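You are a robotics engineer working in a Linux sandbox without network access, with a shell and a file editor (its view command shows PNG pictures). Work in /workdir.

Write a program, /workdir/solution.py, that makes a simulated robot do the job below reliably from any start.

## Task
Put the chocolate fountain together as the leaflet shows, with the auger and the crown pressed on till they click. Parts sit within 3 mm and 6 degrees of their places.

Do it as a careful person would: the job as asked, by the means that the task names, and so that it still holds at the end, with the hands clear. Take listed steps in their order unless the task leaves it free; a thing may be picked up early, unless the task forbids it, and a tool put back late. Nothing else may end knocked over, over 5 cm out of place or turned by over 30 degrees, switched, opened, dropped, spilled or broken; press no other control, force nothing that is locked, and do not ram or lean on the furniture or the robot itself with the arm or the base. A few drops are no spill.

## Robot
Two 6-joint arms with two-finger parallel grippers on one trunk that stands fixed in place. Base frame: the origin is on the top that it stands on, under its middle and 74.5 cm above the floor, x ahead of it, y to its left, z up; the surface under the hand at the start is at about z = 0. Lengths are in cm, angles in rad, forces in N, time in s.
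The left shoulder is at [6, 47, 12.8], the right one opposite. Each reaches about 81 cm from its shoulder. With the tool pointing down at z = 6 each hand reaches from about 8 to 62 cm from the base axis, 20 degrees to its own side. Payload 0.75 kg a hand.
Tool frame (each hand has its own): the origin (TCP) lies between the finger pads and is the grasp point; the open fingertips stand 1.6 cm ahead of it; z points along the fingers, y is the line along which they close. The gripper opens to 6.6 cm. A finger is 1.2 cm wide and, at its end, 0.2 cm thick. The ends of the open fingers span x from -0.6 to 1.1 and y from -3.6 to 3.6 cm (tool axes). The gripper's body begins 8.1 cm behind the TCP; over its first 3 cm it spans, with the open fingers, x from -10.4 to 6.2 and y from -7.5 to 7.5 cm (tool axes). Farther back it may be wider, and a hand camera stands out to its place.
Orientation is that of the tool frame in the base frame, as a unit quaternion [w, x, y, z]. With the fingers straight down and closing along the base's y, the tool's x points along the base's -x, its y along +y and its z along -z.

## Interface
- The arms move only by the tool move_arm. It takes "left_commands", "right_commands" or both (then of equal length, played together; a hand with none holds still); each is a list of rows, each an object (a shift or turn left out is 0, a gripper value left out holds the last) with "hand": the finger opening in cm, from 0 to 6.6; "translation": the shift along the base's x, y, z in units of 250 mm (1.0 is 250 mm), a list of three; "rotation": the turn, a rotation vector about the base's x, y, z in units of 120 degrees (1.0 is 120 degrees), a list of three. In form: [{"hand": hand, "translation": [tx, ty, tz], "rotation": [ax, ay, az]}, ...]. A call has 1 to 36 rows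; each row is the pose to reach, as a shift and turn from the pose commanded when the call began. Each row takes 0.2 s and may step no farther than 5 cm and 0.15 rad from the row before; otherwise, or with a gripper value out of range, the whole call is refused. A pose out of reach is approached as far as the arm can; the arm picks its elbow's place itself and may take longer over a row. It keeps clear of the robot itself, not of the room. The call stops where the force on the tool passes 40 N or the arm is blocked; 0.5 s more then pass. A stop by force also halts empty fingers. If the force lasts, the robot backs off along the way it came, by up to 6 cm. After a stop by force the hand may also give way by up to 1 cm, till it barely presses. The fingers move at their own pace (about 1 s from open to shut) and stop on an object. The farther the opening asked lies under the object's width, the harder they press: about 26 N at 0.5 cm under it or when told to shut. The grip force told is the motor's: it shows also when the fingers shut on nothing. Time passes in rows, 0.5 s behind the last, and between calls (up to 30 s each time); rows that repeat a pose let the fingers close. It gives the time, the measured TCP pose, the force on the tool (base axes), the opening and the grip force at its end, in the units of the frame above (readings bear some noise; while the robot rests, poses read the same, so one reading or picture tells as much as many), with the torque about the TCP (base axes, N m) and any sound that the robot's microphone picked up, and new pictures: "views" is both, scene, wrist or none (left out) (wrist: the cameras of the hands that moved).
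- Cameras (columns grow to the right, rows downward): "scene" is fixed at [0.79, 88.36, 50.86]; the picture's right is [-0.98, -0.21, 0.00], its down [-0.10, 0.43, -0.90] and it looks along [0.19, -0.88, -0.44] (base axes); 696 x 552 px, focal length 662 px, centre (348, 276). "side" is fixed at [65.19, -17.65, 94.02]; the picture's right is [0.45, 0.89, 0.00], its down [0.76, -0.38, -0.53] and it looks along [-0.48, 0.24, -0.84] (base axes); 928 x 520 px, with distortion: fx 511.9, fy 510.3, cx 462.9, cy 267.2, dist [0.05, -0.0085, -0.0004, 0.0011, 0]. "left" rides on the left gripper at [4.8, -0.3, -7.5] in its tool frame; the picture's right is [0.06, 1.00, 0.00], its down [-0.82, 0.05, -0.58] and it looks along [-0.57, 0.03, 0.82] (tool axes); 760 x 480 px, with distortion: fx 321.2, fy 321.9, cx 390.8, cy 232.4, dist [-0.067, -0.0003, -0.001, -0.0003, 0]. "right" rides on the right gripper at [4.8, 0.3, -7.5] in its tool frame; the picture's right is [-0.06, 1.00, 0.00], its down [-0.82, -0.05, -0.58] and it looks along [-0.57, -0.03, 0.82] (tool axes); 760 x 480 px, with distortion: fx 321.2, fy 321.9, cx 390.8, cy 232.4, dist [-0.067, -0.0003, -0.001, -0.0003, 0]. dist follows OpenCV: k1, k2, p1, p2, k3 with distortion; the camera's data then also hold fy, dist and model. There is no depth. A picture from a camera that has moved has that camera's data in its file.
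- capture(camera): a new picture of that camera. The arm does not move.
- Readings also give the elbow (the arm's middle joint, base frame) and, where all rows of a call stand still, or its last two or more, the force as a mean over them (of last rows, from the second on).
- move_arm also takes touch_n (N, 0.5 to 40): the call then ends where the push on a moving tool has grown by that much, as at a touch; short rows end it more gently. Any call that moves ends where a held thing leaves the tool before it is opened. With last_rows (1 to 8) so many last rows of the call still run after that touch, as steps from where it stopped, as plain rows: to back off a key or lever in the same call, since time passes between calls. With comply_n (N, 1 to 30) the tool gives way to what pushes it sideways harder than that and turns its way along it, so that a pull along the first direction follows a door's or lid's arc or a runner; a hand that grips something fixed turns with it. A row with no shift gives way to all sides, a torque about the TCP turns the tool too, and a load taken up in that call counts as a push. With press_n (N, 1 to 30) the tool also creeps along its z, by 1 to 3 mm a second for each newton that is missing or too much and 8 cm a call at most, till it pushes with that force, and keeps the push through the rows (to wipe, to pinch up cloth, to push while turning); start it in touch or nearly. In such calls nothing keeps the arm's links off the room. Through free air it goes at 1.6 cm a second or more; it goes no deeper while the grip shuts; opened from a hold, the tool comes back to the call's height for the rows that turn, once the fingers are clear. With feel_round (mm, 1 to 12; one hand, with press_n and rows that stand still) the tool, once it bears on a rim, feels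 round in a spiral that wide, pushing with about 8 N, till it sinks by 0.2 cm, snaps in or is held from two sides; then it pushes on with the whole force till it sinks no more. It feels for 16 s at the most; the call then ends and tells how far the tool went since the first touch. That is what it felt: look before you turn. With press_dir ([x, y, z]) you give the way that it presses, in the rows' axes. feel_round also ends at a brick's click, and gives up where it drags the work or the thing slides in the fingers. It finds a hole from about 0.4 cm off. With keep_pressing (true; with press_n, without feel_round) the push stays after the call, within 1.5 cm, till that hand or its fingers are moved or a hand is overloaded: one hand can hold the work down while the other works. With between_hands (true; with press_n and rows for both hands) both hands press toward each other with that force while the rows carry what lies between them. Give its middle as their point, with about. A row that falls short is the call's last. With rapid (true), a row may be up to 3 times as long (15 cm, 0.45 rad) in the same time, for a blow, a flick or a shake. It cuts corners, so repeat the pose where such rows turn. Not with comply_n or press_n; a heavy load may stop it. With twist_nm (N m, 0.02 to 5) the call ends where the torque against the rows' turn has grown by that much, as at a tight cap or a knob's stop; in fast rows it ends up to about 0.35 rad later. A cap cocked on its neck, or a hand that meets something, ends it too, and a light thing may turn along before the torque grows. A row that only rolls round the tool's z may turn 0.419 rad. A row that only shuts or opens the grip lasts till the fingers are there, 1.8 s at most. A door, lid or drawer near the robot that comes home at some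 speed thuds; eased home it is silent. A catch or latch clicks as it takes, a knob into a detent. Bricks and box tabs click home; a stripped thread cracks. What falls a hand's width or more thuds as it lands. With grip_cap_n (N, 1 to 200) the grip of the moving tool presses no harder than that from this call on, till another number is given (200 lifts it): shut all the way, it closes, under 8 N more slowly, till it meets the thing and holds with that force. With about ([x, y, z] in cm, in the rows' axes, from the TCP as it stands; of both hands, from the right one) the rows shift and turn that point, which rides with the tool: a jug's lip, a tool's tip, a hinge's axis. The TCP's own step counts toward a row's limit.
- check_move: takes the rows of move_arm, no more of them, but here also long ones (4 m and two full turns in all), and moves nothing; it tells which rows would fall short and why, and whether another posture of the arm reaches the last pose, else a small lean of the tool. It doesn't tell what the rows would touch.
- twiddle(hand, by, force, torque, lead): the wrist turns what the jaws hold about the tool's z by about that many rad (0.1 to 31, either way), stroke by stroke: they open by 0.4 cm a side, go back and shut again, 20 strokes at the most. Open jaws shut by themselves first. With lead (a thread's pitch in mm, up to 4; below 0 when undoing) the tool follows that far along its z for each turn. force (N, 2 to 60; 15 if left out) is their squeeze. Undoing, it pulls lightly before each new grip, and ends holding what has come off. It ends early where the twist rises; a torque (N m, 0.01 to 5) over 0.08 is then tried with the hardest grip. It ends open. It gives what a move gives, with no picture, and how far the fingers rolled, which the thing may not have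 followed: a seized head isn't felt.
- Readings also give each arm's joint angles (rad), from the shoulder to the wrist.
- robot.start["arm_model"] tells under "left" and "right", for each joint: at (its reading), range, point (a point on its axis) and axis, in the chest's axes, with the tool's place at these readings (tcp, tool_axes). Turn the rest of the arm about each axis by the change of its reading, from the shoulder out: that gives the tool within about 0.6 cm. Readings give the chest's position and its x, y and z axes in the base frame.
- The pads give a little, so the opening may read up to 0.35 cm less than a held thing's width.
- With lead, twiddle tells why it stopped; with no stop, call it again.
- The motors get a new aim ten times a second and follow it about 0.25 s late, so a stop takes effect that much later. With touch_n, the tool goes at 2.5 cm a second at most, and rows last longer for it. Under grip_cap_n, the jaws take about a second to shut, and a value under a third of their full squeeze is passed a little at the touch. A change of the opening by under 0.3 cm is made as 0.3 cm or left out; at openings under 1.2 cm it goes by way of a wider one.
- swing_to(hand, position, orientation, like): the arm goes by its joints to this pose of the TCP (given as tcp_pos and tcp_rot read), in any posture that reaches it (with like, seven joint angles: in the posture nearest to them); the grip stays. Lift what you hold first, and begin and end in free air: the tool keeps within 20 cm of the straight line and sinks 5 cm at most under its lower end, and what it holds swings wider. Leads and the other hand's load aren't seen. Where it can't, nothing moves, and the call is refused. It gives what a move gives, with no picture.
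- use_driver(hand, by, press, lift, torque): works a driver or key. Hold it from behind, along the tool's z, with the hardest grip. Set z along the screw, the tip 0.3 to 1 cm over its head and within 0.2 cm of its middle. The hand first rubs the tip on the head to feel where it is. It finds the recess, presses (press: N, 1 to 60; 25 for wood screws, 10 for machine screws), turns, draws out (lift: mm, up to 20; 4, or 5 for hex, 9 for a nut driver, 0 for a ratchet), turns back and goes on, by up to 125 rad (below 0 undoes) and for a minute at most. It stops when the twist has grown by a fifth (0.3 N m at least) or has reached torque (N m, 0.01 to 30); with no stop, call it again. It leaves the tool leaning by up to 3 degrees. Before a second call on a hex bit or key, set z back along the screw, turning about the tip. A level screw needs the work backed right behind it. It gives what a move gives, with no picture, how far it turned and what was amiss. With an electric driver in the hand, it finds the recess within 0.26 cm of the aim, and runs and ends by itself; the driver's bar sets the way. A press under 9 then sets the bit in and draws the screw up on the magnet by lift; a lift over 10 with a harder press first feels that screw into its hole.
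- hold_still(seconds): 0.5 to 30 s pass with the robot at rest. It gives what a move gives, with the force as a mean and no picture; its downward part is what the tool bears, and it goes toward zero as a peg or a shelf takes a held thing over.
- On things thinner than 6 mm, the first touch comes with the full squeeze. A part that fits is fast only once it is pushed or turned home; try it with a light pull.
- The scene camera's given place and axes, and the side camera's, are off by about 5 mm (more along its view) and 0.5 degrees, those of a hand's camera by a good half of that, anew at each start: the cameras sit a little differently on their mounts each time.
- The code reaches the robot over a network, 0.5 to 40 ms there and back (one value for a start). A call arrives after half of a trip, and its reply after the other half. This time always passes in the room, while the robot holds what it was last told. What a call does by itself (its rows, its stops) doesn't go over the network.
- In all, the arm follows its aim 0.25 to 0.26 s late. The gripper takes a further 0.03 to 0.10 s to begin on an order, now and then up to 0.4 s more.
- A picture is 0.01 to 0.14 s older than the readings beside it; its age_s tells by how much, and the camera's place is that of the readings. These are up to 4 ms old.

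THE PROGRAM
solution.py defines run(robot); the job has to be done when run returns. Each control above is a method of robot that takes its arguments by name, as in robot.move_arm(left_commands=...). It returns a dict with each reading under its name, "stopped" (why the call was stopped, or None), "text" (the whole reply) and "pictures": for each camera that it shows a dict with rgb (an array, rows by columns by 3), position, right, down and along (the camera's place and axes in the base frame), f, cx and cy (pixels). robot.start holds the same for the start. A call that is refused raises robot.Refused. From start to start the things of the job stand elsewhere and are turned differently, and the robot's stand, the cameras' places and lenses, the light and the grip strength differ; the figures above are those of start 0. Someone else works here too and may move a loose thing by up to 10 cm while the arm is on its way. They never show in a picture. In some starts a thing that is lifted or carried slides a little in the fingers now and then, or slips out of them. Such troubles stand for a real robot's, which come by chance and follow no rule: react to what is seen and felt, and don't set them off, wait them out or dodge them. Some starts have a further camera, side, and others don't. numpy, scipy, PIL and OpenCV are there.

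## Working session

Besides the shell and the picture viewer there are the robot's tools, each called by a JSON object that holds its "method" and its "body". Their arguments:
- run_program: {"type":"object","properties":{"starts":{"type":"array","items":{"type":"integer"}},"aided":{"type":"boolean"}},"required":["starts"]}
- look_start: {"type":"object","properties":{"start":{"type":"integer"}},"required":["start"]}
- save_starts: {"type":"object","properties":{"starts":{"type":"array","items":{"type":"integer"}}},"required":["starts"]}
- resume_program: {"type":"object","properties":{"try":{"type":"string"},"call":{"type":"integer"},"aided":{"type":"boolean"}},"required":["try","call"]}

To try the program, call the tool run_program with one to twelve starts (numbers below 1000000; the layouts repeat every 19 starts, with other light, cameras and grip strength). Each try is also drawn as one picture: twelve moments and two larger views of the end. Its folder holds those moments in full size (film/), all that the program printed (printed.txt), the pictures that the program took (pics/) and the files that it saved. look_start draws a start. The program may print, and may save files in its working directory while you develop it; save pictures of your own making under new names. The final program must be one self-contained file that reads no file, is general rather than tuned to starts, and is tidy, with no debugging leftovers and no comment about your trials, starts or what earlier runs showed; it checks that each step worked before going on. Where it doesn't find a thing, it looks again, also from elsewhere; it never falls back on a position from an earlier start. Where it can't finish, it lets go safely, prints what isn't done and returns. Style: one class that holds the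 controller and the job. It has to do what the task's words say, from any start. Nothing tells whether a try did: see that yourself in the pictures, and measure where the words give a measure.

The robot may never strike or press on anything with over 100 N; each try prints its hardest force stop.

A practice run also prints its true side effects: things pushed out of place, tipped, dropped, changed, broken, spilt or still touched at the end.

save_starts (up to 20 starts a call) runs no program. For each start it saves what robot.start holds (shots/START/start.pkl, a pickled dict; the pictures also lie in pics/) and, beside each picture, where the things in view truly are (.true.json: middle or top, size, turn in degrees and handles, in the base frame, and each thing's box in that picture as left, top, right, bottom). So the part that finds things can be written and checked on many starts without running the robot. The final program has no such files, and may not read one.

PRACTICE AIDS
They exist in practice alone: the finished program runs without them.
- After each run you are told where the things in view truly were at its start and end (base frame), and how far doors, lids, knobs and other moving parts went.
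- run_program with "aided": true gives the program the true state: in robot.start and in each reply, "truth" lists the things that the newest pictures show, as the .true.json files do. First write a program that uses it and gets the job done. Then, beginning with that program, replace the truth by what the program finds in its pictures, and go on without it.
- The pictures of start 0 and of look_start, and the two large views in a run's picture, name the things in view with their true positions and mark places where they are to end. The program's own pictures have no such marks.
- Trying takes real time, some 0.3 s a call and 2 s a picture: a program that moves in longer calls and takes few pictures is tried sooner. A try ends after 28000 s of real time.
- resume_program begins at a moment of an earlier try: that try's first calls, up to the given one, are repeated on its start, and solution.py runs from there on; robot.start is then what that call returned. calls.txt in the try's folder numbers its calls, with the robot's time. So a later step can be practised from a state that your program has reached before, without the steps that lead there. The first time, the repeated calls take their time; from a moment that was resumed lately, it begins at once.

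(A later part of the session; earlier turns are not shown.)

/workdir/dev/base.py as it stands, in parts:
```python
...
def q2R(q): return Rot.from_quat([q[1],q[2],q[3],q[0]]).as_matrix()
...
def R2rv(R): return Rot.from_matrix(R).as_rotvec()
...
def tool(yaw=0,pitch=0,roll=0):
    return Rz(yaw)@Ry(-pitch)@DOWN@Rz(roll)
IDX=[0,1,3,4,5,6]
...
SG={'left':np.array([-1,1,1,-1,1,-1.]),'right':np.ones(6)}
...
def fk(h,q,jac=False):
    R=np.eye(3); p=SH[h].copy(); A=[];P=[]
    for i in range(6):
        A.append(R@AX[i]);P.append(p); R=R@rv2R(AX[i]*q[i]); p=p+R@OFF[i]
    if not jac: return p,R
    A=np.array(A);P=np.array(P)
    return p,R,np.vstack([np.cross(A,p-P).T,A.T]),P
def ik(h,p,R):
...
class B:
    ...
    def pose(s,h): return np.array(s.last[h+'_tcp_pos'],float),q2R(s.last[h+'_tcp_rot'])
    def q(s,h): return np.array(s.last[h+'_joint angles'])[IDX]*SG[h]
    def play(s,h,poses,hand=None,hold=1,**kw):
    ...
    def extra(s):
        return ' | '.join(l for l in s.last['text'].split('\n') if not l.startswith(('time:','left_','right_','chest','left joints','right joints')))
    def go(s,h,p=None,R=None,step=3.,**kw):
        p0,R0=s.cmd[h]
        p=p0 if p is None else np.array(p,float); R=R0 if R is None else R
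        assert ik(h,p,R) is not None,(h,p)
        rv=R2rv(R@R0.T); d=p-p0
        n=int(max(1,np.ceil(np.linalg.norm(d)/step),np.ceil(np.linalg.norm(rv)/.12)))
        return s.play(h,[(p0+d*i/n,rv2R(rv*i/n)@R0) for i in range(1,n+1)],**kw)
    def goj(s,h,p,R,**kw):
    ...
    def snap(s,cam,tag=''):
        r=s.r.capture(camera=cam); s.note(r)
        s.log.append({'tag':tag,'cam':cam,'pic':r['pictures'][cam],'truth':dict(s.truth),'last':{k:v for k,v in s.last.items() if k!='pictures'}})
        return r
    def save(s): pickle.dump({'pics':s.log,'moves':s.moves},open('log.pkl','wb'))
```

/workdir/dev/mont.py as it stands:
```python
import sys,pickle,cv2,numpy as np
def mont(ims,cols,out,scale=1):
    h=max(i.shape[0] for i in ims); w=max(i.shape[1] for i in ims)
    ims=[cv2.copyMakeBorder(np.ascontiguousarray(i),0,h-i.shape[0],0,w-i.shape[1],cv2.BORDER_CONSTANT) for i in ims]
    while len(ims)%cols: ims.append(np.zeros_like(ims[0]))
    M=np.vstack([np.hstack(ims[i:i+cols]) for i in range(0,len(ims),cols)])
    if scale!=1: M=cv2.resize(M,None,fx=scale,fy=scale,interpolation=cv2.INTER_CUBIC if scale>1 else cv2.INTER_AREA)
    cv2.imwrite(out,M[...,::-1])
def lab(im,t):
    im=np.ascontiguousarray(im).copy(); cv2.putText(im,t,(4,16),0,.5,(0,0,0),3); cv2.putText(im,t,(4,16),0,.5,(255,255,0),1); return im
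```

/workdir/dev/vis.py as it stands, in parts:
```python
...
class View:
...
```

View /workdir/v/a.png

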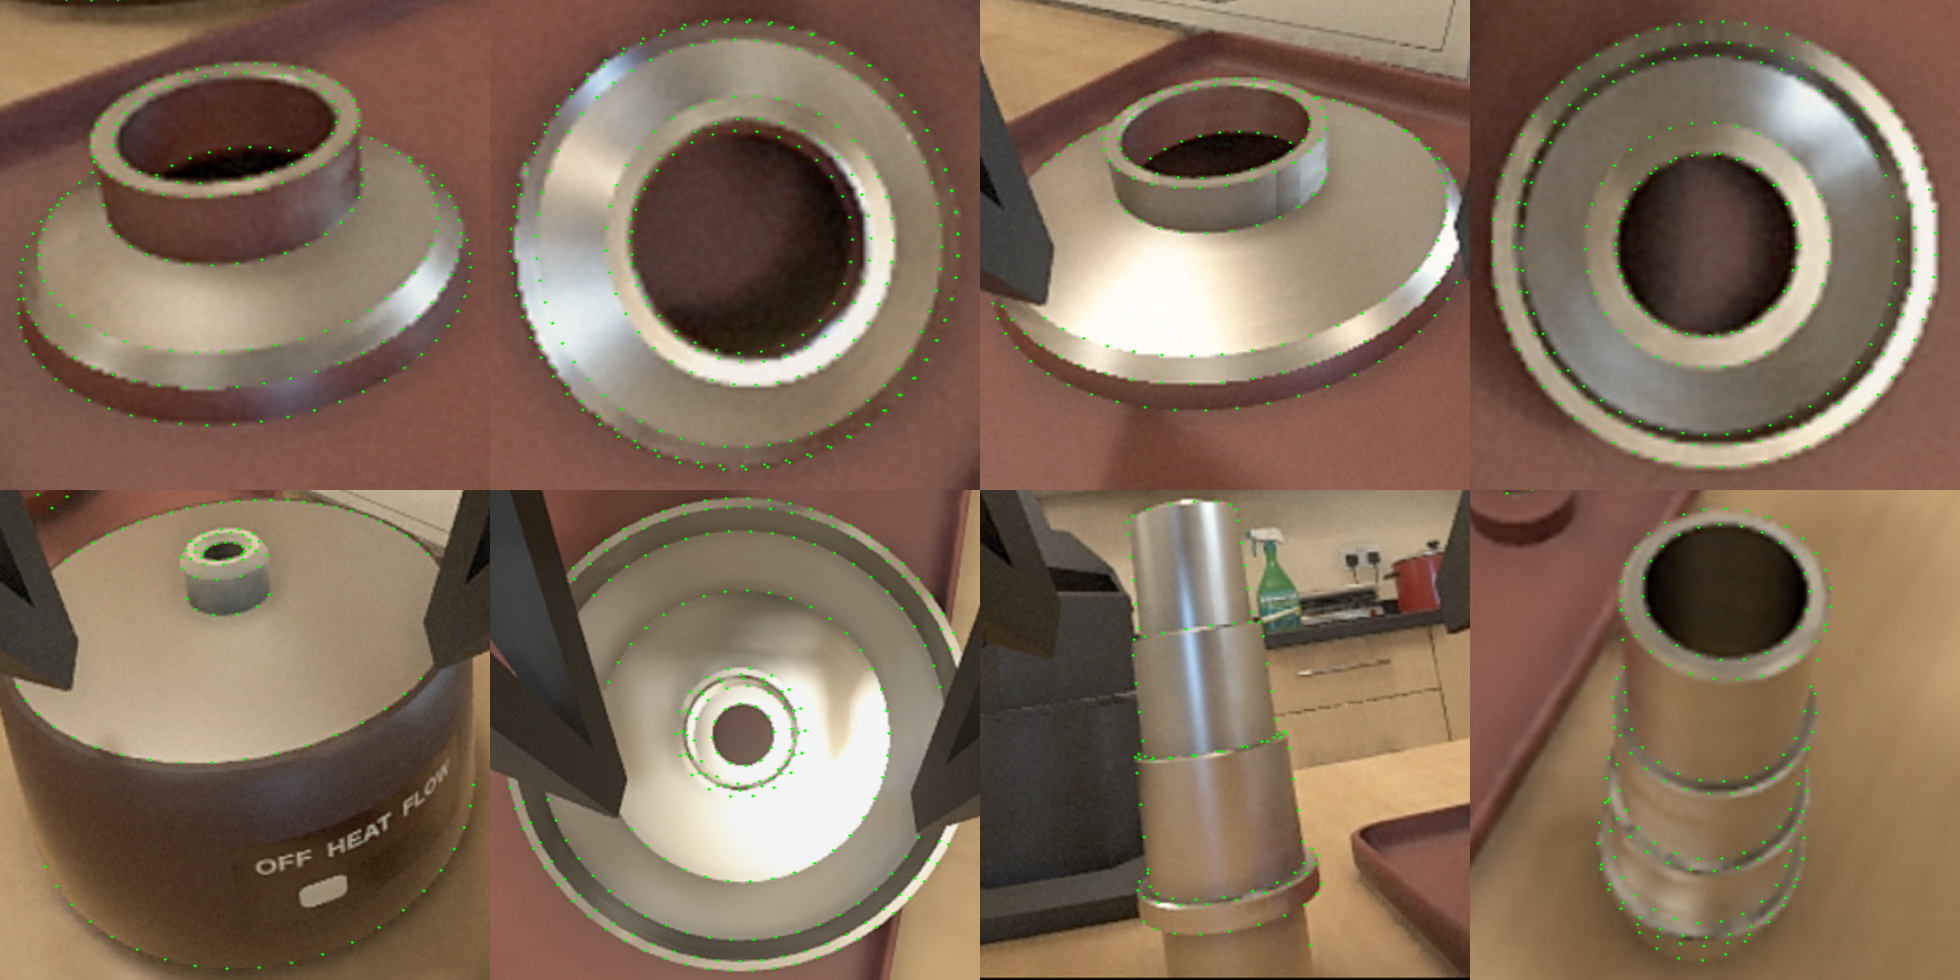

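```bash
cd /workdir/dev; cat > t5.py <<'E'
from vis import *
D0=pickle.load(open('../runs/003_start0/log.pkl','rb')); L=D0['pics']
out,M=pickle.load(open('poses3b.pkl','rb'))
def gtor(h,q):
    p,R,J,P=fk(h,q,True); A=J[3:].T
    C=[(1,.79,P[1]+.7*(P[2]-P[1])),(2,.32,(P[2]+P[3])/2),(3,.41,(P[3]+P[4])/2),(4,.12,(P[4]+P[5])/2),(5,.6,P[5]*.9+.1*p)]
    return np.array([sum(m*9.81*np.cross(c-P[j],[0,0,-1])@A[j]/100 for k,m,c in C if k>=j) for j in range(6)])
def skew(v): return np.cross(np.eye(3),v)
for h in('right','left'):
  for model in ['dq','dq+base','dq+base+sag','dq2','dq2+sag','dq2+sag+base']:
    A=[];y=[]
    for i in out:
        e=L[i]
        if e['cam']!=h or i in(22,27): continue
        v=View(e['pic']); pm=np.array(e['last'][h+'_tcp_pos']); Rm=q2R(e['last'][h+'_tcp_rot']); q=np.array(e['last'][h+'_joint angles'])[IDX]*SG[h]
        p,R=out[i]; c=Rm@np.array([4.8,.3 if h=='right' else -.3,-7.5])
        er=np.r_[p-pm-c,R2rv(R@v.R0.T)]
        _,_,J,_=fk(h,q,True); S=np.eye(6); S[:3,3:]=-skew(c)
        cols=[np.kron(np.eye(2),Rm),S@J]
        Jp=J.copy(); Jp[3:]=0; t=gtor(h,q)
        if 'dq2' in model: cols.append(Jp)
        if 'base' in model: cols.append(np.eye(6)[:,:3])
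        if 'sag' in model: cols.append((S@J*t)[:,1:5])
        W=np.array([1,1,1,30,30,30.])
        A.append(np.hstack(cols)*W[:,None]); y.append(er*W)
    A=np.vstack(A);y=np.concatenate(y); x=np.linalg.solve(A.T@A+1e-3*np.eye(A.shape[1]),A.T@y); r=(y-A@x).reshape(-1,6)/W
    print(h,model,'rms',r[:,:3].std(0),np.degrees(r[:,3:].std(0)),'mount',x[:3],np.degrees(x[3:6]),'dq',np.degrees(x[6:12]),'rest',x[12:]*57.3)
print()
for m in D0['moves'][:70:2]:
    h=m['h']; l=m['last']; qc=ik(h,*m['cmd'][h]); qm=ik(h,np.array(l[h+'_tcp_pos']),q2R(l[h+'_tcp_rot']))
    if qc is None or qm is None: continue
    _,_,J,_=fk(h,qm,True); tau=J.T@np.r_[np.array(l[h+'_wrist_force'])/100,l[h+'_wrist_torque']]
    print(h[0],'qc-qm mrad',((qc-qm)*1000).round(1),'tau',tau,'g',gtor(h,qm)[1:5])
E
python3 t5.py
```

```text
right dq rms [0.11 0.07 0.06] [0.09 0.2  0.16] mount [ 0.29  1.05 -0.46] [-0.08  0.07 14.04] dq [ -0.8    0.46  -0.1    1.07   0.82 -10.46] rest []
right dq+base rms [0.09 0.04 0.06] [0.09 0.15 0.16] mount [ 0.36  0.04 -0.48] [-0.05  0.05  1.75] dq [-0.55  0.32  0.03  1.05  0.84  2.05] rest [13.58 -3.07 -2.63]
right dq+base+sag rms [0.08 0.06 0.05] [0.1  0.14 0.14] mount [ 0.35  0.22 -0.45] [-0.03  0.08  4.04] dq [-0.53  0.13 -0.56  1.05  0.9  -0.23] rest [14.35 -2.08 -3.78  0.01  0.18  0.23  0.33]
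right dq2 rms [0.11 0.07 0.06] [0.09 0.15 0.17] mount [ 0.36 -0.05 -0.41] [-0.06  0.04  0.56] dq [-0.56  0.26  0.12  1.02  0.82  3.25] rest [-0.25  0.04 -0.09 -0.02 -0.21  0.  ]
right dq2+sag rms [0.1  0.08 0.05] [0.1  0.14 0.15] mount [ 0.34  0.27 -0.36] [-0.04  0.08  4.47] dq [-0.55 -0.07 -0.59  1.03  0.9  -0.67] rest [-0.25  0.25 -0.27 -0.03 -0.27  0.    0.01  0.27  0.32  0.26]
right dq2+sag+base rms [0.06 0.04 0.05] [0.09 0.14 0.15] mount [ 0.37  0.11 -0.31] [-0.03  0.07  2.7 ] dq [-0.56 -0.06 -0.38  1.03  0.93  1.09] rest [  0.15   0.18  -0.14   0.6   -0.18  -0.    20.19 -12.24   3.64   0.02   0.18   0.18   0.3 ]
left dq rms [0.11 0.12 0.1 ] [0.04 0.05 0.06] mount [ 0.63  0.24 -0.62] [-0.18 -0.08  2.15] dq [ 1.2   1.07 -0.48 -0.47  1.71 -2.24] rest []
left dq+base rms [0.05 0.04 0.06] [0.05 0.06 0.05] mount [ 0.56 -0.8  -0.63] [ 0.03 -0.13 -9.74] dq [ 0.25  0.5  -0.28 -0.27  2.17  8.79] rest [32.49  0.56 -8.11]
left dq+base+sag rms [0.05 0.04 0.03] [0.04 0.05 0.06] mount [ 0.55 -0.43 -0.43] [ 0.   -0.06 -5.54] dq [ 0.19  0.37 -2.18 -0.29  2.26  4.5 ] rest [33.58  0.54  1.75 -0.    0.56 -0.54 -0.13]
left dq2 rms [0.07 0.1  0.11] [0.03 0.04 0.03] mount [ 0.64  0.16 -0.74] [-0.22 -0.08  2.26] dq [ 1.25  0.4  -0.23 -0.52  2.15 -2.24] rest [-0.59  0.68  0.04  1.01 -0.75 -0.  ]
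left dq2+sag rms [0.07 0.1  0.05] [0.06 0.07 0.03] mount [ 0.63 -0.03 -0.68] [-0.17 -0.09  0.56] dq [ 1.42 -0.65 -3.15 -0.47  2.42 -0.37] rest [-0.86  1.62 -0.88  1.23 -1.1  -0.   -0.04  1.14  1.14 -1.39]
left dq2+sag+base rms [0.04 0.03 0.03] [0.02 0.05 0.03] mount [ 0.54 -0.14 -0.46] [-0.17 -0.25 -1.23] dq [ 1.45 -0.52 -2.05 -0.5   2.66  1.44] rest [-1.28  0.73 -0.8  -0.25 -0.23 -0.   41.29  9.15 -9.33  0.01  0.71  0.56 -1.99]

l qc-qm mrad [-10.4  -5.1   7.8  12.1   0.8  -3.1] tau [-0.05 -0.08 -2.12 -0.01 -1.39 -0.04] g [2.11 3.27 0.01 0.  ]
r qc-qm mrad [  2.4  -9.5  25.  -12.8 -21.1  -5.1] tau [-0.06  0.18 -2.14  0.04 -1.24  0.02] g [ 3.03  3.27 -0.01 -0.  ]
r qc-qm mrad [  9.   27.9  -3.5 -18.3 -20.   12.5] tau [-0.21 -1.12 -1.05 -0.09  0.04  0.01] g [ 4.64  2.99 -0.01  0.  ]
r qc-qm mrad [ 13.4   8.1  -7.3 -36.3 -20.3  42.4] tau [-0.07  1.95  1.79  0.04  0.11  0.05] g [ 2.97  3.38 -0.02  0.3 ]
r qc-qm mrad [ 15.4  29.    5.8 -23.7 -30.7  26.7] tau [-0.03 -0.97 -1.27  0.03  0.02  0.02] g [ 2.92  2.91 -0.01  0.  ]
r qc-qm mrad [ 31.2  13.2   0.2 -50.4 -32.8  64.4] tau [-0.11  1.18  1.44 -0.04 -0.07  0.01] g [ 1.07  3.52 -0.02  0.3 ]
r qc-qm mrad [ 12.2  24.8   0.1 -18.9 -24.9  21.1] tau [-0.   -1.09 -1.07  0.07  0.05  0.03] g [ 4.75  3.   -0.01 -0.  ]
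r qc-qm mrad [ 20.7   9.4 -10.3 -44.4 -20.   49.6] tau [ 0.16  1.75  1.43  0.11 -0.    0.05] g [ 3.07  3.38 -0.02  0.3 ]
r qc-qm mrad [ 10.7  20.3  -1.8 -24.3 -14.4  23. ] tau [ 0.28 -1.31 -1.36  0.11 -0.15  0.01] g [ 5.91  3.12 -0.01  0.  ]
r qc-qm mrad [ 15.4  -1.6  -7.6 -35.1 -16.4  41.1] tau [-0.01  1.84  1.34  0.02 -0.01  0.01] g [ 4.22  3.56 -0.02  0.29]
r qc-qm mrad [  6.   14.1  -1.1 -30.  -18.4  25.6] tau [ 0.14 -1.99 -1.66 -0.04 -0.35 -0.05] g [ 6.57  3.5  -0.01  0.31]
r qc-qm mrad [ -7.8 -25.2  43.6   7.  -57.5  -8.8] tau [ 0.27  0.12 -1.84  0.02 -1.13  0.01] g [2.03 3.64 0.13 0.27]
r qc-qm mrad [-14.  -24.8  42.3  15.9 -56.9 -15.1] tau [ 0.23 -0.01 -2.2  -0.08 -1.21 -0.01] g [1.88 3.68 0.15 0.31]
r qc-qm mrad [ -8.3  17.4  24.4 -48.5 -68.3  44. ] tau [-0.14 -1.66 -1.67 -0.19 -0.21  0.01] g [3.87 3.11 0.13 0.26]
r qc-qm mrad [-13.7   4.8  31.5 -14.5 -69.3  10.4] tau [ 0.21 -0.21 -2.3  -0.18 -1.36  0.03] g [1.82 3.47 0.17 0.3 ]
r qc-qm mrad [-15.    3.3  14.8  -7.3 -66.2   1.9] tau [ 0.08  1.66  1.76  0.17  0.04 -0.05] g [1.8  3.43 0.17 0.28]
r qc-qm mrad [ -9.2  19.4  17.3 -44.2 -59.9  48.4] tau [-0.06 -1.44 -1.34 -0.07 -0.17  0.08] g [3.95 3.11 0.13 0.27]
r qc-qm mrad [ -7.8   8.9   9.4   2.3 -57.5  -6.3] tau [-0.57  0.52  2.54  0.08  1.16 -0.04] g [4.91 3.44 0.14 0.32]
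r qc-qm mrad [ -8.2 -18.2  14.   12.2 -56.9 -11.3] tau [ 0.27  2.15  1.39  0.16 -0.04 -0.05] g [4.89 3.58 0.15 0.32]
r qc-qm mrad [ -7.7   5.5  18.3  11.4 -49.7 -10.5] tau [-0.04 -1.6  -1.07 -0.05 -0.08  0.05] g [7.1  3.67 0.14 0.35]
r qc-qm mrad [-20.8 -25.9  42.1  19.1 -49.9 -11.8] tau [ 0.47 -0.18 -2.24  0.04 -1.62 -0.04] g [1.89 3.68 0.15 0.32]
l qc-qm mrad [ -9.8   5.4   7.1  14.6 -12.8  -1.4] tau [ 0.05 -0.96 -0.88  0.03  0.36 -0.  ] g [ 2.8   3.43  0.01 -0.  ]
l qc-qm mrad [-13.2  -3.2  -8.3  14.2  -3.5 -15.2] tau [ 0.31  1.06  1.24  0.26 -0.26  0.01] g [ 2.85  3.42  0.01 -0.01]
l qc-qm mrad [-6.5 14.5 -1.7 11.4 -4.2 -8.7] tau [ 0.24 -0.71 -0.91  0.06  0.1  -0.01] g [3.47 3.4  0.01 0.01]
l qc-qm mrad [-17.3  -0.3  12.3  12.9  -5.8  -9.1] tau [ 0.23 -0.09 -1.42  0.33 -0.99 -0.01] g [0.84 3.4  0.01 0.  ]
l qc-qm mrad [ -8.7   3.   -1.   10.7  -1.  -10.1] tau [-0.03  0.23  1.64 -0.01  0.5   0.02] g [2.06 3.27 0.01 0.  ]
l qc-qm mrad [  7.1 -19.1  22.7 -10.5 -36.5  12.3] tau [ 0.13 -0.14 -2.08  0.29 -1.13 -0.03] g [ 1.65  3.63 -0.15  0.32]
l qc-qm mrad [ -1.7  -8.7  25.1  11.4 -38.6  -9.8] tau [ 0.06 -0.73 -1.06  0.17 -0.09 -0.04] g [ 2.26  3.68 -0.33  0.21]
l qc-qm mrad [  2.  -19.1   9.2   3.  -35.   -1.3] tau [-0.18  1.65  1.38 -0.29 -0.34  0.07] g [ 2.3   3.67 -0.33  0.2 ]
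l qc-qm mrad [ 10.7   0.7  20.2  -3.  -49.6  10.1] tau [ 0.24 -0.77 -0.81  0.14  0.06 -0.02] g [ 2.33  3.73 -0.17  0.34]
l qc-qm mrad [  9.7 -11.4  11.3 -15.5 -32.6  12.2] tau [ 0.15  1.22  3.21 -0.2   1.95  0.  ] g [ 6.2   3.79 -0.15  0.37]
l qc-qm mrad [ 16.9 -16.4  18.8 -17.6 -26.9  16.1] tau [-0.28 -0.56 -2.57  0.21 -1.6   0.04] g [ 1.64  3.64 -0.15  0.32]
r qc-qm mrad [ 17.6  11.3   9.1  -6.7 -44.6  10.5] tau [-0.42 -0.6  -0.6   0.08 -0.12  0.04] g [ 3.66  3.82 -0.17  0.29]
r qc-qm mrad [  11.2   14.7  -23.7  286.3  -20.3 -280.8] tau [-0.93 -1.91  0.77 -0.07 -0.16 -0.06] g [ 7.24  3.49 -0.04 -0.39]
r qc-qm mrad [   7.    11.5  -25.6  209.6   -8.6 -201.5] tau [-2.21 -1.9   0.66  0.01 -0.22 -0.04] g [ 8.23  3.69 -0.03 -0.63]
```

```bash
cd /workdir; cat > dev/e3.py <<'E'
def run(robot):
    b=B(robot); b.verbose=False
    try: main(b)
    finally: b.save()
def main(b):
    b.go('left',np.r_[b.cmd['left'][0][:2],max(26,b.cmd['left'][0][2])])
    b.goj('left',[25,35,32],tool(-30,0))
    b.goj('right',[22,-25,32],tool(30,0))
    for h,p,R in [('right',[30,-15,26],tool(40,30,180)),('right',[33,0,24],tool(45,30,180)),('left',[30,30,26],tool(-35,0,0))]:
        b.goj(h,p,R)
        x=Rot.from_matrix(R).as_quat()
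        b.last=b.r.swing_to(hand=h,position=list(map(float,p)),orientation=[float(x[i]) for i in(3,0,1,2)])
        print(b.extra(),b.last['time'],b.pose(h)[0],b.q(h))
        b.cmd[h]=(np.array(p,float),R); q0=ik(h,*b.cmd[h])
        for k in [1,2,3,4,5,6,7,8,8,7,6,5,4,3,2,1,0,-1,-2,-3,-4,-5,-6,-6,-5,-4,-3,-2,-1,0,1,2,3,12,12,-12,-12,0]:
            b.play(h,[fk(h,q0+k*.005*np.array([1,1,-1,1,1,1]))] if abs(k)<12 else [fk(h,q0+f*k*.005*np.array([1,1,-1,1,1,1])) for f in ((0,.5,1) if b.moves[-1].get('k')!=k else (1,))],hold=0); b.moves[-1]['k']=k
E
cat dev/base.py dev/e3.py > solution.py
```

```text
(no output)
```

{"method": "run_program", "body": {"starts": [0,2], "aided": true}}

```text
start 0: the program ran to its end; ended at 101 s after 124 calls; force stops 0; side effects: none; picture: runs/004_start0/film.png
truly, at the start (base frame, cm): chocolate fountain base middle [33.7, 2.5, 3.8], turned -9.0 degrees; fountain bowl middle [32.4, 31.4, 2.1], turned -13.0 degrees; fountain tower middle [13.1, 28.5, 6.6], turned 48.0 degrees; large tier middle [38.4, -15.9, 1.7], turned -92.0 degrees; middle tier middle [25.3, -25.5, 1.7], turned -92.0 degrees; small tier middle [25.0, -14.0, 1.7], turned -92.0 degrees; auger middle [23.5, 19.5, 8.0], turned -90.0 degrees; fountain crown middle [39.5, -27.8, 1.8], turned 17.0 degrees; parts tray middle [32.3, -20.2, 0.8], turned -92.0 degrees; parts tray middle [32.0, 26.5, 0.8], turned -90.0 degrees; leaflet middle [57.5, 3.0, 13.3], turned -90.0 degrees
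truly, at the end (base frame, cm): chocolate fountain base middle [33.7, 2.5, 3.8], turned -9.0 degrees; fountain bowl middle [32.4, 31.4, 2.1], turned -13.0 degrees; fountain tower middle [13.1, 28.5, 6.6], turned 48.0 degrees; large tier middle [38.4, -15.9, 1.7], turned -92.0 degrees; middle tier middle [25.3, -25.5, 1.7], turned -92.0 degrees; small tier middle [25.0, -14.0, 1.7], turned -92.0 degrees; auger middle [23.5, 19.5, 8.0], turned -90.0 degrees; fountain crown middle [39.5, -27.8, 1.8], turned 17.0 degrees; parts tray middle [32.0, 26.5, 0.8], turned -90.0 degrees; leaflet middle [57.5, 3.0, 13.3], turned -90.0 degrees; parts tray middle [32.3, -20.2, 0.8], turned -92.0 degrees
 11.8 [ 29.9  -15.    25.77] [ 1.01 -0.18  1.76 -0.18  1.07 -2.79]
 42.9 [32.89 -0.19 23.05] [ 1.11  0.31  1.23 -0.17  1.13 -2.78]
 73.2 [30.   30.07 25.92] [-0.61 -0.21  1.7  -0.    1.66 -0.  ]

start 2: the program ran to its end; ended at 104 s after 124 calls; force stops 0; side effects: none; picture: runs/004_start2/film.png
truly, at the start (base frame, cm): chocolate fountain base middle [23.4, 2.8, 3.8], turned 27.0 degrees; fountain bowl middle [37.5, 27.6, 2.1], turned 176.0 degrees; fountain tower middle [21.9, 35.3, 7.0], turned 176.0 degrees; large tier middle [38.0, -16.0, 1.7], turned -90.0 degrees; middle tier middle [25.2, -26.0, 1.7], turned -90.0 degrees; small tier middle [26.4, -13.4, 1.7], turned 95.0 degrees; auger middle [23.5, 19.5, 8.0], turned -90.0 degrees; fountain crown middle [39.9, -30.0, 1.8], turned -71.0 degrees; parts tray middle [32.0, -20.5, 0.8], turned -90.0 degrees; leaflet middle [57.8, 4.5, 13.3], turned -90.0 degrees; parts tray middle [32.0, 26.5, 0.8], turned -90.0 degrees
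truly, at the end (base frame, cm): chocolate fountain base middle [23.4, 2.8, 3.8], turned 27.0 degrees; fountain bowl middle [37.5, 27.6, 2.1], turned 176.0 degrees; fountain tower middle [21.9, 35.3, 7.0], turned 176.0 degrees; large tier middle [38.0, -16.0, 1.7], turned -90.0 degrees; middle tier middle [25.2, -26.0, 1.7], turned -90.0 degrees; small tier middle [26.4, -13.4, 1.7], turned 95.0 degrees; auger middle [23.5, 19.5, 8.0], turned -90.0 degrees; fountain crown middle [39.9, -30.0, 1.8], turned -71.0 degrees; parts tray middle [32.0, 26.5, 0.8], turned -90.0 degrees; leaflet middle [57.8, 4.5, 13.3], turned -90.0 degrees; parts tray middle [32.0, -20.5, 0.8], turned -90.0 degrees
 12.1 [ 29.92 -14.96  25.57] [ 1.   -0.17  1.75 -0.17  1.08 -2.79]
 43.7 [32.96 -0.17 23.12] [ 1.1   0.31  1.23 -0.17  1.13 -2.78]
 75.1 [30.   30.08 25.95] [-0.61 -0.21  1.7  -0.    1.66 -0.  ]
```

```bash
cd /workdir/dev; cat > t6.py <<'E'
from base import *
from mont import *
ims=[]
for run in('004_start0','004_start2'):
    Ms=[m for m in pickle.load(open(f'../runs/{run}/log.pkl','rb'))['moves'] if 'k' in m]
    for seg in range(3):
        S=Ms[seg*38:seg*38+38]; h=S[0]['h']
        qc=np.array([ik(h,*m['cmd'][h]) for m in S]); qm=np.array([ik(h,np.array(m['last'][h+'_tcp_pos']),q2R(m['last'][h+'_tcp_rot'])) for m in S]); q0=qc[-1]
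        for j in range(6):
            im=np.full((220,260,3),255,np.uint8); P=np.c_[130+(qc[:,j]-q0[j])*2000,110-(qc[:,j]-qm[:,j])*4000].astype(np.int32)
            for y in range(-20,21,10): cv2.line(im,(0,110-4*y),(260,110-4*y),(200,200,200) if y else (0,0,0))
            cv2.polylines(im,[P],False,(0,0,255))
            for k,p in enumerate(P): cv2.circle(im,tuple(p),2,(255,0,0) if k<33 else (0,160,0),-1)
            cv2.rectangle(im,(0,0),(259,219),(0,0,0))
            ims.append(lab(im,f'{run[-1]} {h[0]}{seg} j{j+1}'))
mont(ims,6,'../v/a.png')
E
python3 t6.py
```

```text
(no output)
```

View /workdir/v/a.png

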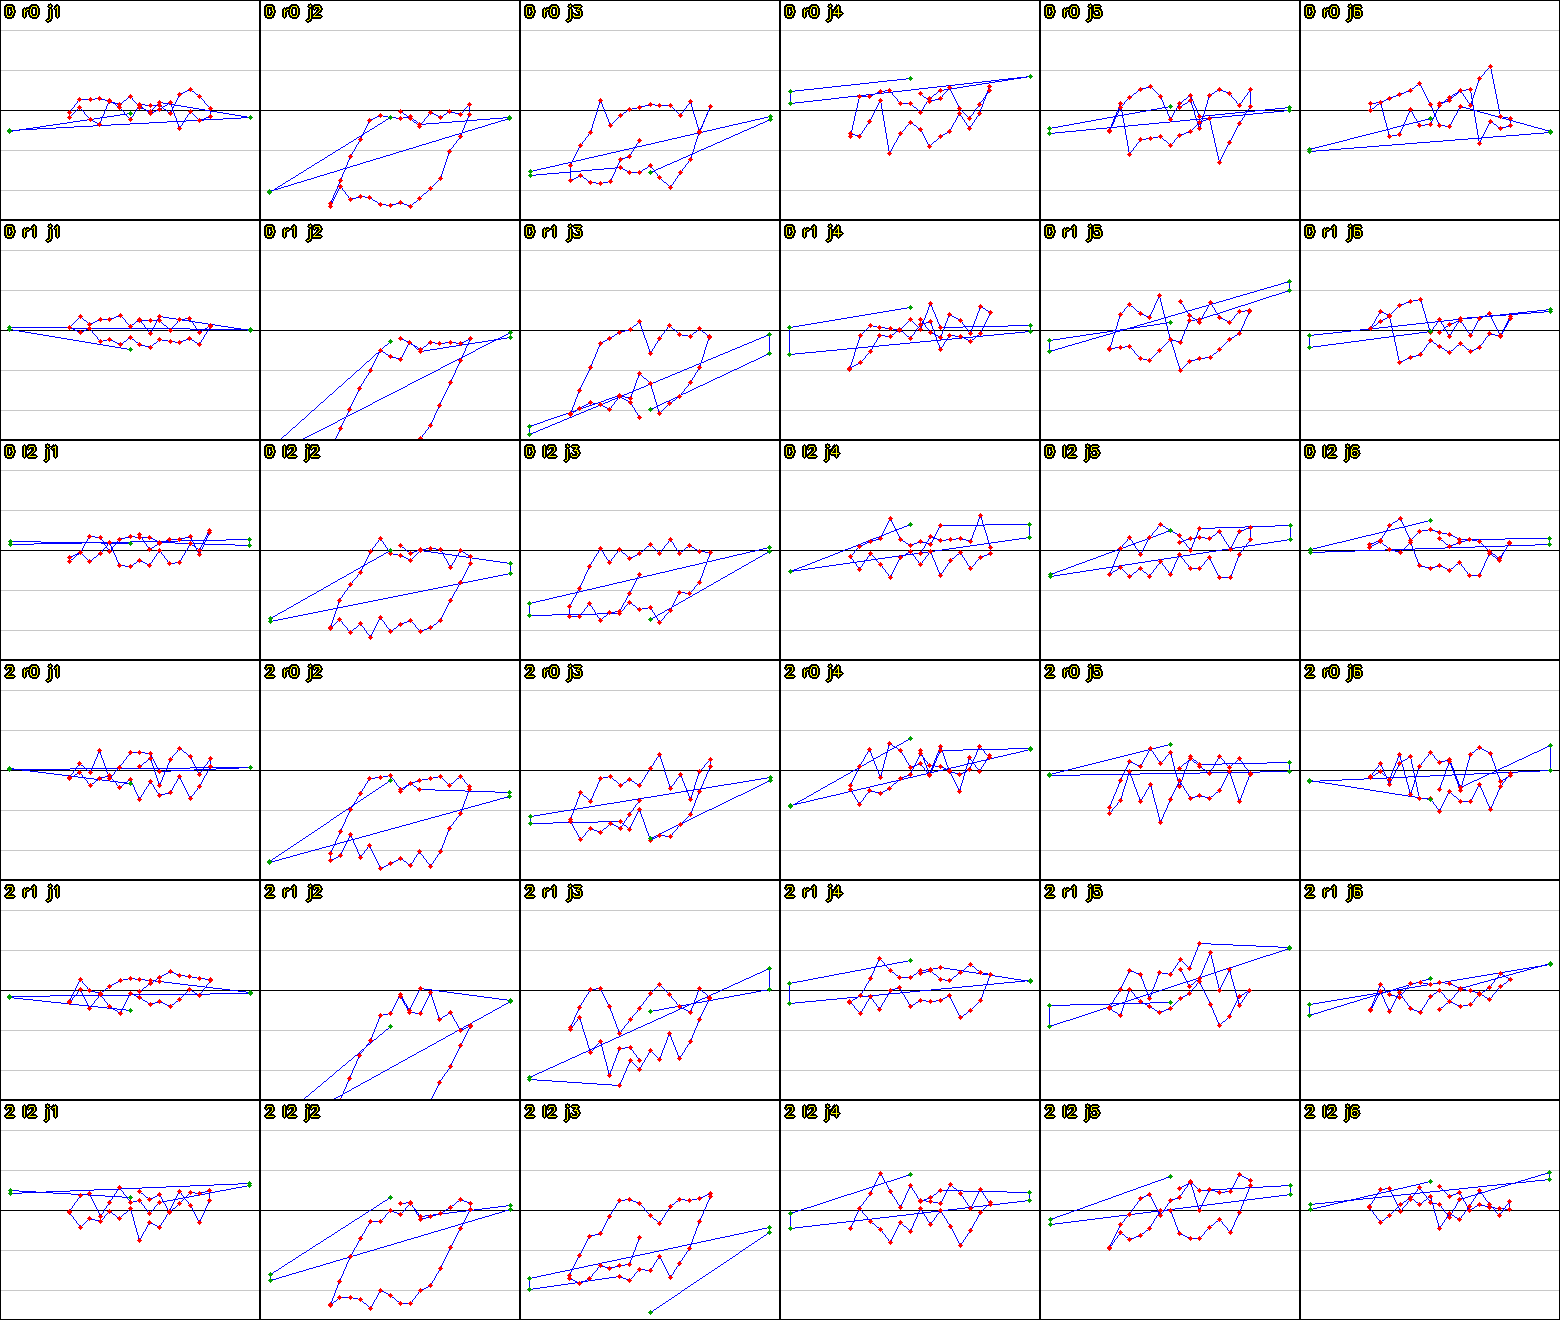

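```bash
cd /workdir/dev; cat > t7.py <<'E'
from base import *
np.set_printoptions(precision=1,suppress=True,linewidth=220,floatmode='fixed',sign=' ')
for run,seg in(('004_start2',1),):
    Ms=[m for m in pickle.load(open(f'../runs/{run}/log.pkl','rb'))['moves'] if 'k' in m]
    S=Ms[seg*38:seg*38+38]; h=S[0]['h']; q0=ik(h,*S[-1]['cmd'][h])
    for m in S:
        l=m['last']; qc=ik(h,*m['cmd'][h]); qm=ik(h,np.array(l[h+'_tcp_pos']),q2R(l[h+'_tcp_rot'])); qr=np.array(l[h+'_joint angles'])[IDX]*SG[h]
        _,_,J,_=fk(h,qr,True); tau=J.T@np.r_[np.array(l[h+'_wrist_force'])/100,l[h+'_wrist_torque']]
        f=lambda a:' '.join(f'{x:5.1f}' for x in a)
        print(f"{m['k']*5:4d}",'qr',f((qr-q0)*1e3),'| qm-qr',f((qm-qr)*1e3),'| dp mm',f((l[h+'_tcp_pos']-fk(h,qr)[0])*10),'| tau',f(tau[:5]))
E
python3 t7.py
```

```text
   5 qr   6.2   6.1  14.7   0.9  -2.4   9.5 | qm-qr  -1.0   0.5  -2.0  -0.0   2.4   0.4 | dp mm   0.5  -0.3   0.3 | tau  -0.3   0.6   2.2   0.2   1.4
  10 qr   7.2  16.1   2.7   6.9   9.6   9.5 | qm-qr   1.1  -0.4   1.7  -1.8  -0.5   3.4 | dp mm  -0.3  -0.1  -0.4 | tau   0.1   1.3   3.4   0.2   2.0
  15 qr  13.2  20.1   0.7  11.9   9.6  14.5 | qm-qr  -1.3   0.9  -1.0   0.3   2.5   0.4 | dp mm   0.5  -0.5  -0.3 | tau  -1.2   0.8   3.1  -0.3   2.0
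  20 qr  16.2  21.1   0.7  16.9   9.6  21.5 | qm-qr  -0.9  -0.4   0.6   0.6   1.0  -1.3 | dp mm   0.2  -0.5  -0.1 | tau  -0.5   0.3   2.0  -0.2   1.4
  25 qr  21.2  30.1  -9.3  20.9  20.6  25.5 | qm-qr   0.2   2.3  -2.8  -0.4   4.6   0.4 | dp mm  -0.1  -0.1  -0.6 | tau   0.1   1.4   3.5   0.1   2.1
  30 qr  26.2  35.1 -13.3  23.9  22.6  30.5 | qm-qr   0.3   0.6  -1.0  -0.3   2.4   1.9 | dp mm  -0.1  -0.1  -0.1 | tau  -0.4   0.5   2.4  -0.1   1.7
  35 qr  32.2  44.1 -27.3  28.9  37.6  35.5 | qm-qr  -0.2   1.0  -0.7   1.8   1.2  -1.5 | dp mm  -0.2   0.1  -0.4 | tau  -0.6   0.8   3.0  -0.1   2.0
  40 qr  37.2  48.1 -28.3  35.9  39.6  35.5 | qm-qr   0.2   0.7  -1.8   0.1   0.4   1.9 | dp mm  -0.0   0.3   0.3 | tau  -0.2   1.1   3.4   0.0   2.3
  40 qr  37.2  48.1 -30.3  35.9  39.6  35.5 | qm-qr   0.3   1.0  -0.4   0.1   0.6   1.9 | dp mm  -0.1   0.1  -0.5 | tau  -0.3   0.8   2.9   0.0   2.0
  35 qr  37.2  49.1 -30.3  34.9  36.6  32.5 | qm-qr  -0.8  -0.3  -0.3   2.7   0.1  -1.6 | dp mm  -0.0   0.0   0.2 | tau  -0.0  -1.1  -1.6  -0.0  -0.6
  30 qr  30.2  49.1 -28.3  34.9  36.6  28.5 | qm-qr  -0.4   0.0  -1.8   0.2   0.1   0.9 | dp mm   0.3   0.2   0.7 | tau  -0.0  -1.1  -2.2  -0.2  -1.3
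  25 qr  26.2  48.1 -25.3  32.9  34.6  25.5 | qm-qr   1.1   0.1  -0.1  -1.0  -0.7   0.6 | dp mm  -0.3   0.3   0.1 | tau   0.6  -0.8  -2.5   0.1  -1.6
  20 qr  23.2  48.1 -16.3  21.9  23.6  23.5 | qm-qr   0.8  -0.1   0.4  -0.5   0.1   0.2 | dp mm  -0.4   0.1  -0.1 | tau   0.4  -0.6  -3.0   0.1  -2.0
  15 qr  16.2  44.1  -2.3  20.9  11.6  16.5 | qm-qr   1.7   1.5  -1.8  -3.4   1.3   2.7 | dp mm  -0.2   0.4  -0.1 | tau   0.2   0.1  -2.5  -0.0  -2.0
  10 qr  14.2  41.1  -2.3  11.9   9.6  12.5 | qm-qr  -0.7  -0.4  -0.3   1.0   1.3   0.4 | dp mm   0.1  -0.3   0.2 | tau   1.0  -0.4  -3.5   0.2  -2.5
   5 qr   7.2  37.1   0.7   4.9   4.6   7.5 | qm-qr  -0.4   0.7  -1.2   2.7   2.4  -2.5 | dp mm  -0.3  -0.0  -0.2 | tau   0.3   0.0  -3.4   0.0  -2.6
   0 qr   0.2  35.1   0.7   4.9   4.6  -1.5 | qm-qr   0.6   0.0   0.1  -0.8  -0.1   3.1 | dp mm  -0.1   0.1  -0.0 | tau   0.4   0.4  -2.7   0.0  -2.2
  -5 qr   0.2  30.1   5.7  -4.1  -2.4  -1.5 | qm-qr   0.6   0.7  -2.1  -1.6   3.0   2.1 | dp mm  -0.1  -0.1   0.2 | tau   0.6  -0.4  -3.6   0.0  -2.6
 -10 qr  -6.8  23.1  12.7 -11.1  -9.4  -6.5 | qm-qr   0.9   0.8  -1.6   1.2   3.4   1.1 | dp mm  -0.7   0.1  -0.1 | tau   0.2   0.0  -3.3  -0.0  -2.5
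 -15 qr -13.8  18.1  19.7 -11.1 -12.4 -15.5 | qm-qr  -0.2   0.8  -0.5   1.0   0.3   1.0 | dp mm  -0.0   0.1  -0.3 | tau   0.6   0.3  -3.0   0.0  -2.4
 -20 qr -14.8  13.1  25.7 -19.1 -21.4 -15.5 | qm-qr  -0.6   0.1  -0.0   0.7   1.3   0.8 | dp mm   0.1  -0.3  -0.2 | tau   1.2  -0.3  -3.2   0.2  -2.3
 -25 qr -25.8   9.1  25.7 -19.1 -21.4 -25.5 | qm-qr   0.7   1.6  -1.1  -0.1   2.7   0.8 | dp mm  -0.3   0.0  -0.7 | tau   0.4  -0.2  -3.0  -0.1  -2.3
 -30 qr -27.8   2.1  33.7 -26.1 -26.4 -25.5 | qm-qr   0.9   1.2  -1.7  -1.0   1.0   0.7 | dp mm  -0.1   0.4  -0.0 | tau   0.9  -0.4  -3.6   0.1  -2.6
 -30 qr -27.8   2.1  33.7 -26.1 -26.4 -25.5 | qm-qr   0.6   1.1  -1.5  -0.9   0.8   0.4 | dp mm  -0.0   0.3  -0.0 | tau   0.9  -0.6  -3.5   0.1  -2.4
 -25 qr -27.8   2.1  33.7 -25.1 -26.4 -25.5 | qm-qr   0.2   0.5  -1.3   1.4   1.3  -0.9 | dp mm  -0.3   0.2   0.1 | tau  -0.5   1.8   1.0  -0.2  -0.1
 -20 qr -18.8   2.1  33.7 -25.1 -26.4 -18.5 | qm-qr  -1.2   0.1  -0.7   2.2   1.4  -0.4 | dp mm   0.2  -0.3   0.0 | tau  -0.2   0.0  -1.3  -0.1  -1.1
 -15 qr -13.8   2.1  30.7 -23.1 -17.4 -13.5 | qm-qr  -0.3  -0.6   1.4   0.3  -1.4   0.5 | dp mm   0.1  -0.1  -0.1 | tau  -0.1   0.9   1.3   0.0   0.7
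 -10 qr -11.8   2.1  21.7 -14.1  -9.4 -13.5 | qm-qr   0.8   0.6  -0.9  -0.8   1.4   1.7 | dp mm  -0.3   0.1  -0.1 | tau  -0.6   1.9   3.4  -0.0   1.8
  -5 qr  -6.8   2.1  21.7  -9.1  -9.4  -6.5 | qm-qr  -0.7  -0.8   0.8   1.0  -0.1  -0.4 | dp mm   0.1  -0.3   0.1 | tau  -0.2   0.5   1.0  -0.1   0.6
   0 qr  -2.8   6.1  16.7  -4.1  -5.4  -1.5 | qm-qr  -0.1  -0.2  -1.5   0.9   1.5   0.1 | dp mm  -0.1  -0.0   0.5 | tau  -0.4   1.3   3.6   0.0   2.2
   5 qr   2.2   6.1  16.7  -0.1  -5.4   4.5 | qm-qr   0.3   0.1  -1.9   0.3   2.8  -1.4 | dp mm  -0.2  -0.1   0.4 | tau  -0.4   0.6   2.2  -0.1   1.4
  10 qr   7.2  16.1   5.7   4.9   4.6   7.5 | qm-qr   0.4  -1.1   2.0  -0.1  -0.0   0.8 | dp mm  -0.4  -0.3  -0.2 | tau   0.0   1.0   3.2   0.1   2.1
  15 qr  13.2  16.1   5.7   9.9   4.6  14.5 | qm-qr  -0.4  -1.4   3.2  -0.6  -1.2   0.2 | dp mm   0.1  -0.6  -0.3 | tau   0.0   0.2   1.8  -0.0   1.2
  60 qr  61.2  62.1 -37.3  56.9  48.6  53.5 | qm-qr  -0.7   0.6  -0.4   0.8   0.7  -0.3 | dp mm   0.2  -0.1  -0.3 | tau  -0.7   1.1   3.3  -0.2   2.1
  60 qr  61.2  63.1 -37.3  56.9  48.6  53.5 | qm-qr  -0.4  -0.2  -0.7   0.7   0.9   0.0 | dp mm   0.0  -0.1   0.3 | tau  -0.5   0.9   3.0  -0.1   1.9
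 -60 qr -58.8 -23.9  56.7 -56.1 -52.4 -56.5 | qm-qr   0.3   0.1  -2.0  -0.5   1.4   0.1 | dp mm  -0.0   0.1   0.7 | tau   0.5  -0.1  -3.3  -0.0  -2.4
 -60 qr -58.8 -25.9  60.7 -60.1 -56.4 -56.5 | qm-qr   0.8   0.4  -0.7  -1.7   0.3   2.9 | dp mm  -0.0   0.2   0.1 | tau   0.5  -0.0  -3.3  -0.0  -2.4
   0 qr   6.2   9.1   4.7  -7.1   2.6  -2.5 | qm-qr  -1.1  -0.1   0.6  -0.3   0.5  -0.5 | dp mm   0.5  -0.5  -0.2 | tau  -0.4   0.5   2.9  -0.1   2.0
```

```bash
cd /workdir; cat > dev/e4.py <<'E'
def run(robot):
    b=B(robot); b.verbose=False
    try: main(b)
    finally: b.save()
def main(b):
    b.goj('left',[25,35,32],tool(-30,0))
    b.goj('right',[22,-25,32],tool(30,0))
    b.goj('right',[45,-42,12],tool(-5,30,180))
    for w in (6.6,5,3,1.3,0):
        b.go('right',hand=w,hold=4); b.snap('right',str(w)); print(b.last['right_gripper_width'],b.last['right_gripper_force'])
    b.go('right',[45,-42,30])
    b.goj('right',[28,-3,30],tool(30,30,180))
    b.goj('left',[25,7,30],tool(-65,50,0)); b.snap('left','closed')
    b.go('right',hand=6.6,hold=4); b.snap('left','open')
    b.goj('left',[16,17,36],tool(-65,55,0)); b.snap('left','open')
E
cat dev/base.py dev/e4.py > solution.py
```

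```text
(no output)
```

{"method": "run_program", "body": {"starts": [0], "aided": true}}

```text
start 0: the program ran to its end; ended at 30 s after 21 calls; force stops 0; side effects: none; picture: runs/005_start0/film.png
truly, at the start (base frame, cm): chocolate fountain base middle [33.7, 2.5, 3.8], turned -9.0 degrees; fountain bowl middle [32.4, 31.4, 2.1], turned -13.0 degrees; fountain tower middle [13.1, 28.5, 6.6], turned 48.0 degrees; large tier middle [38.4, -15.9, 1.7], turned -92.0 degrees; middle tier middle [25.3, -25.5, 1.7], turned -92.0 degrees; small tier middle [25.0, -14.0, 1.7], turned -92.0 degrees; auger middle [23.5, 19.5, 8.0], turned -90.0 degrees; fountain crown middle [39.5, -27.8, 1.8], turned 17.0 degrees; parts tray middle [32.3, -20.2, 0.8], turned -92.0 degrees; parts tray middle [32.0, 26.5, 0.8], turned -90.0 degrees; leaflet middle [57.5, 3.0, 13.3], turned -90.0 degrees
truly, at the end (base frame, cm): chocolate fountain base middle [33.7, 2.5, 3.8], turned -9.0 degrees; fountain bowl middle [32.4, 31.4, 2.1], turned -13.0 degrees; fountain tower middle [13.1, 28.5, 6.6], turned 48.0 degrees; large tier middle [38.4, -15.9, 1.7], turned -92.0 degrees; middle tier middle [25.3, -25.5, 1.7], turned -92.0 degrees; small tier middle [25.0, -14.0, 1.7], turned -92.0 degrees; auger middle [23.5, 19.5, 8.0], turned -90.0 degrees; fountain crown middle [39.5, -27.8, 1.8], turned 17.0 degrees; parts tray middle [32.3, -20.2, 0.8], turned -92.0 degrees; leaflet middle [57.5, 3.0, 13.3], turned -90.0 degrees; parts tray middle [32.0, 26.5, 0.8], turned -90.0 degrees
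6.61 0.0
5.0 0.0
3.01 0.2
1.29 0.1
0.0 19.9
```

```bash
cd /workdir/dev; python3 - <<'E'
from mont import *
L=pickle.load(open('../runs/005_start0/log.pkl','rb'))['pics']
g=lambda im:(255*(im/255.)**.55).astype(np.uint8)
def grid(im,k,x0,y0):
    im=cv2.resize(g(im),None,fx=k,fy=k,interpolation=cv2.INTER_CUBIC)
    for x in range(0,760,50): cv2.putText(im,str(x),(int((x-x0)*k),12),0,.4,(0,0,255)); cv2.line(im,(int((x-x0)*k),0),(int((x-x0)*k),20),(0,0,255))
    for y in range(0,480,50): cv2.putText(im,str(y),(0,int((y-y0)*k)),0,.4,(0,0,255)); cv2.line(im,(0,int((y-y0)*k)),(20,int((y-y0)*k)),(0,0,255))
    return im
mont([grid(L[i]['pic']['rgb'],1,0,0) for i in (0,2,3,4,5,7)],2,'../v/a.png')
E
```

```text
(no output)
```

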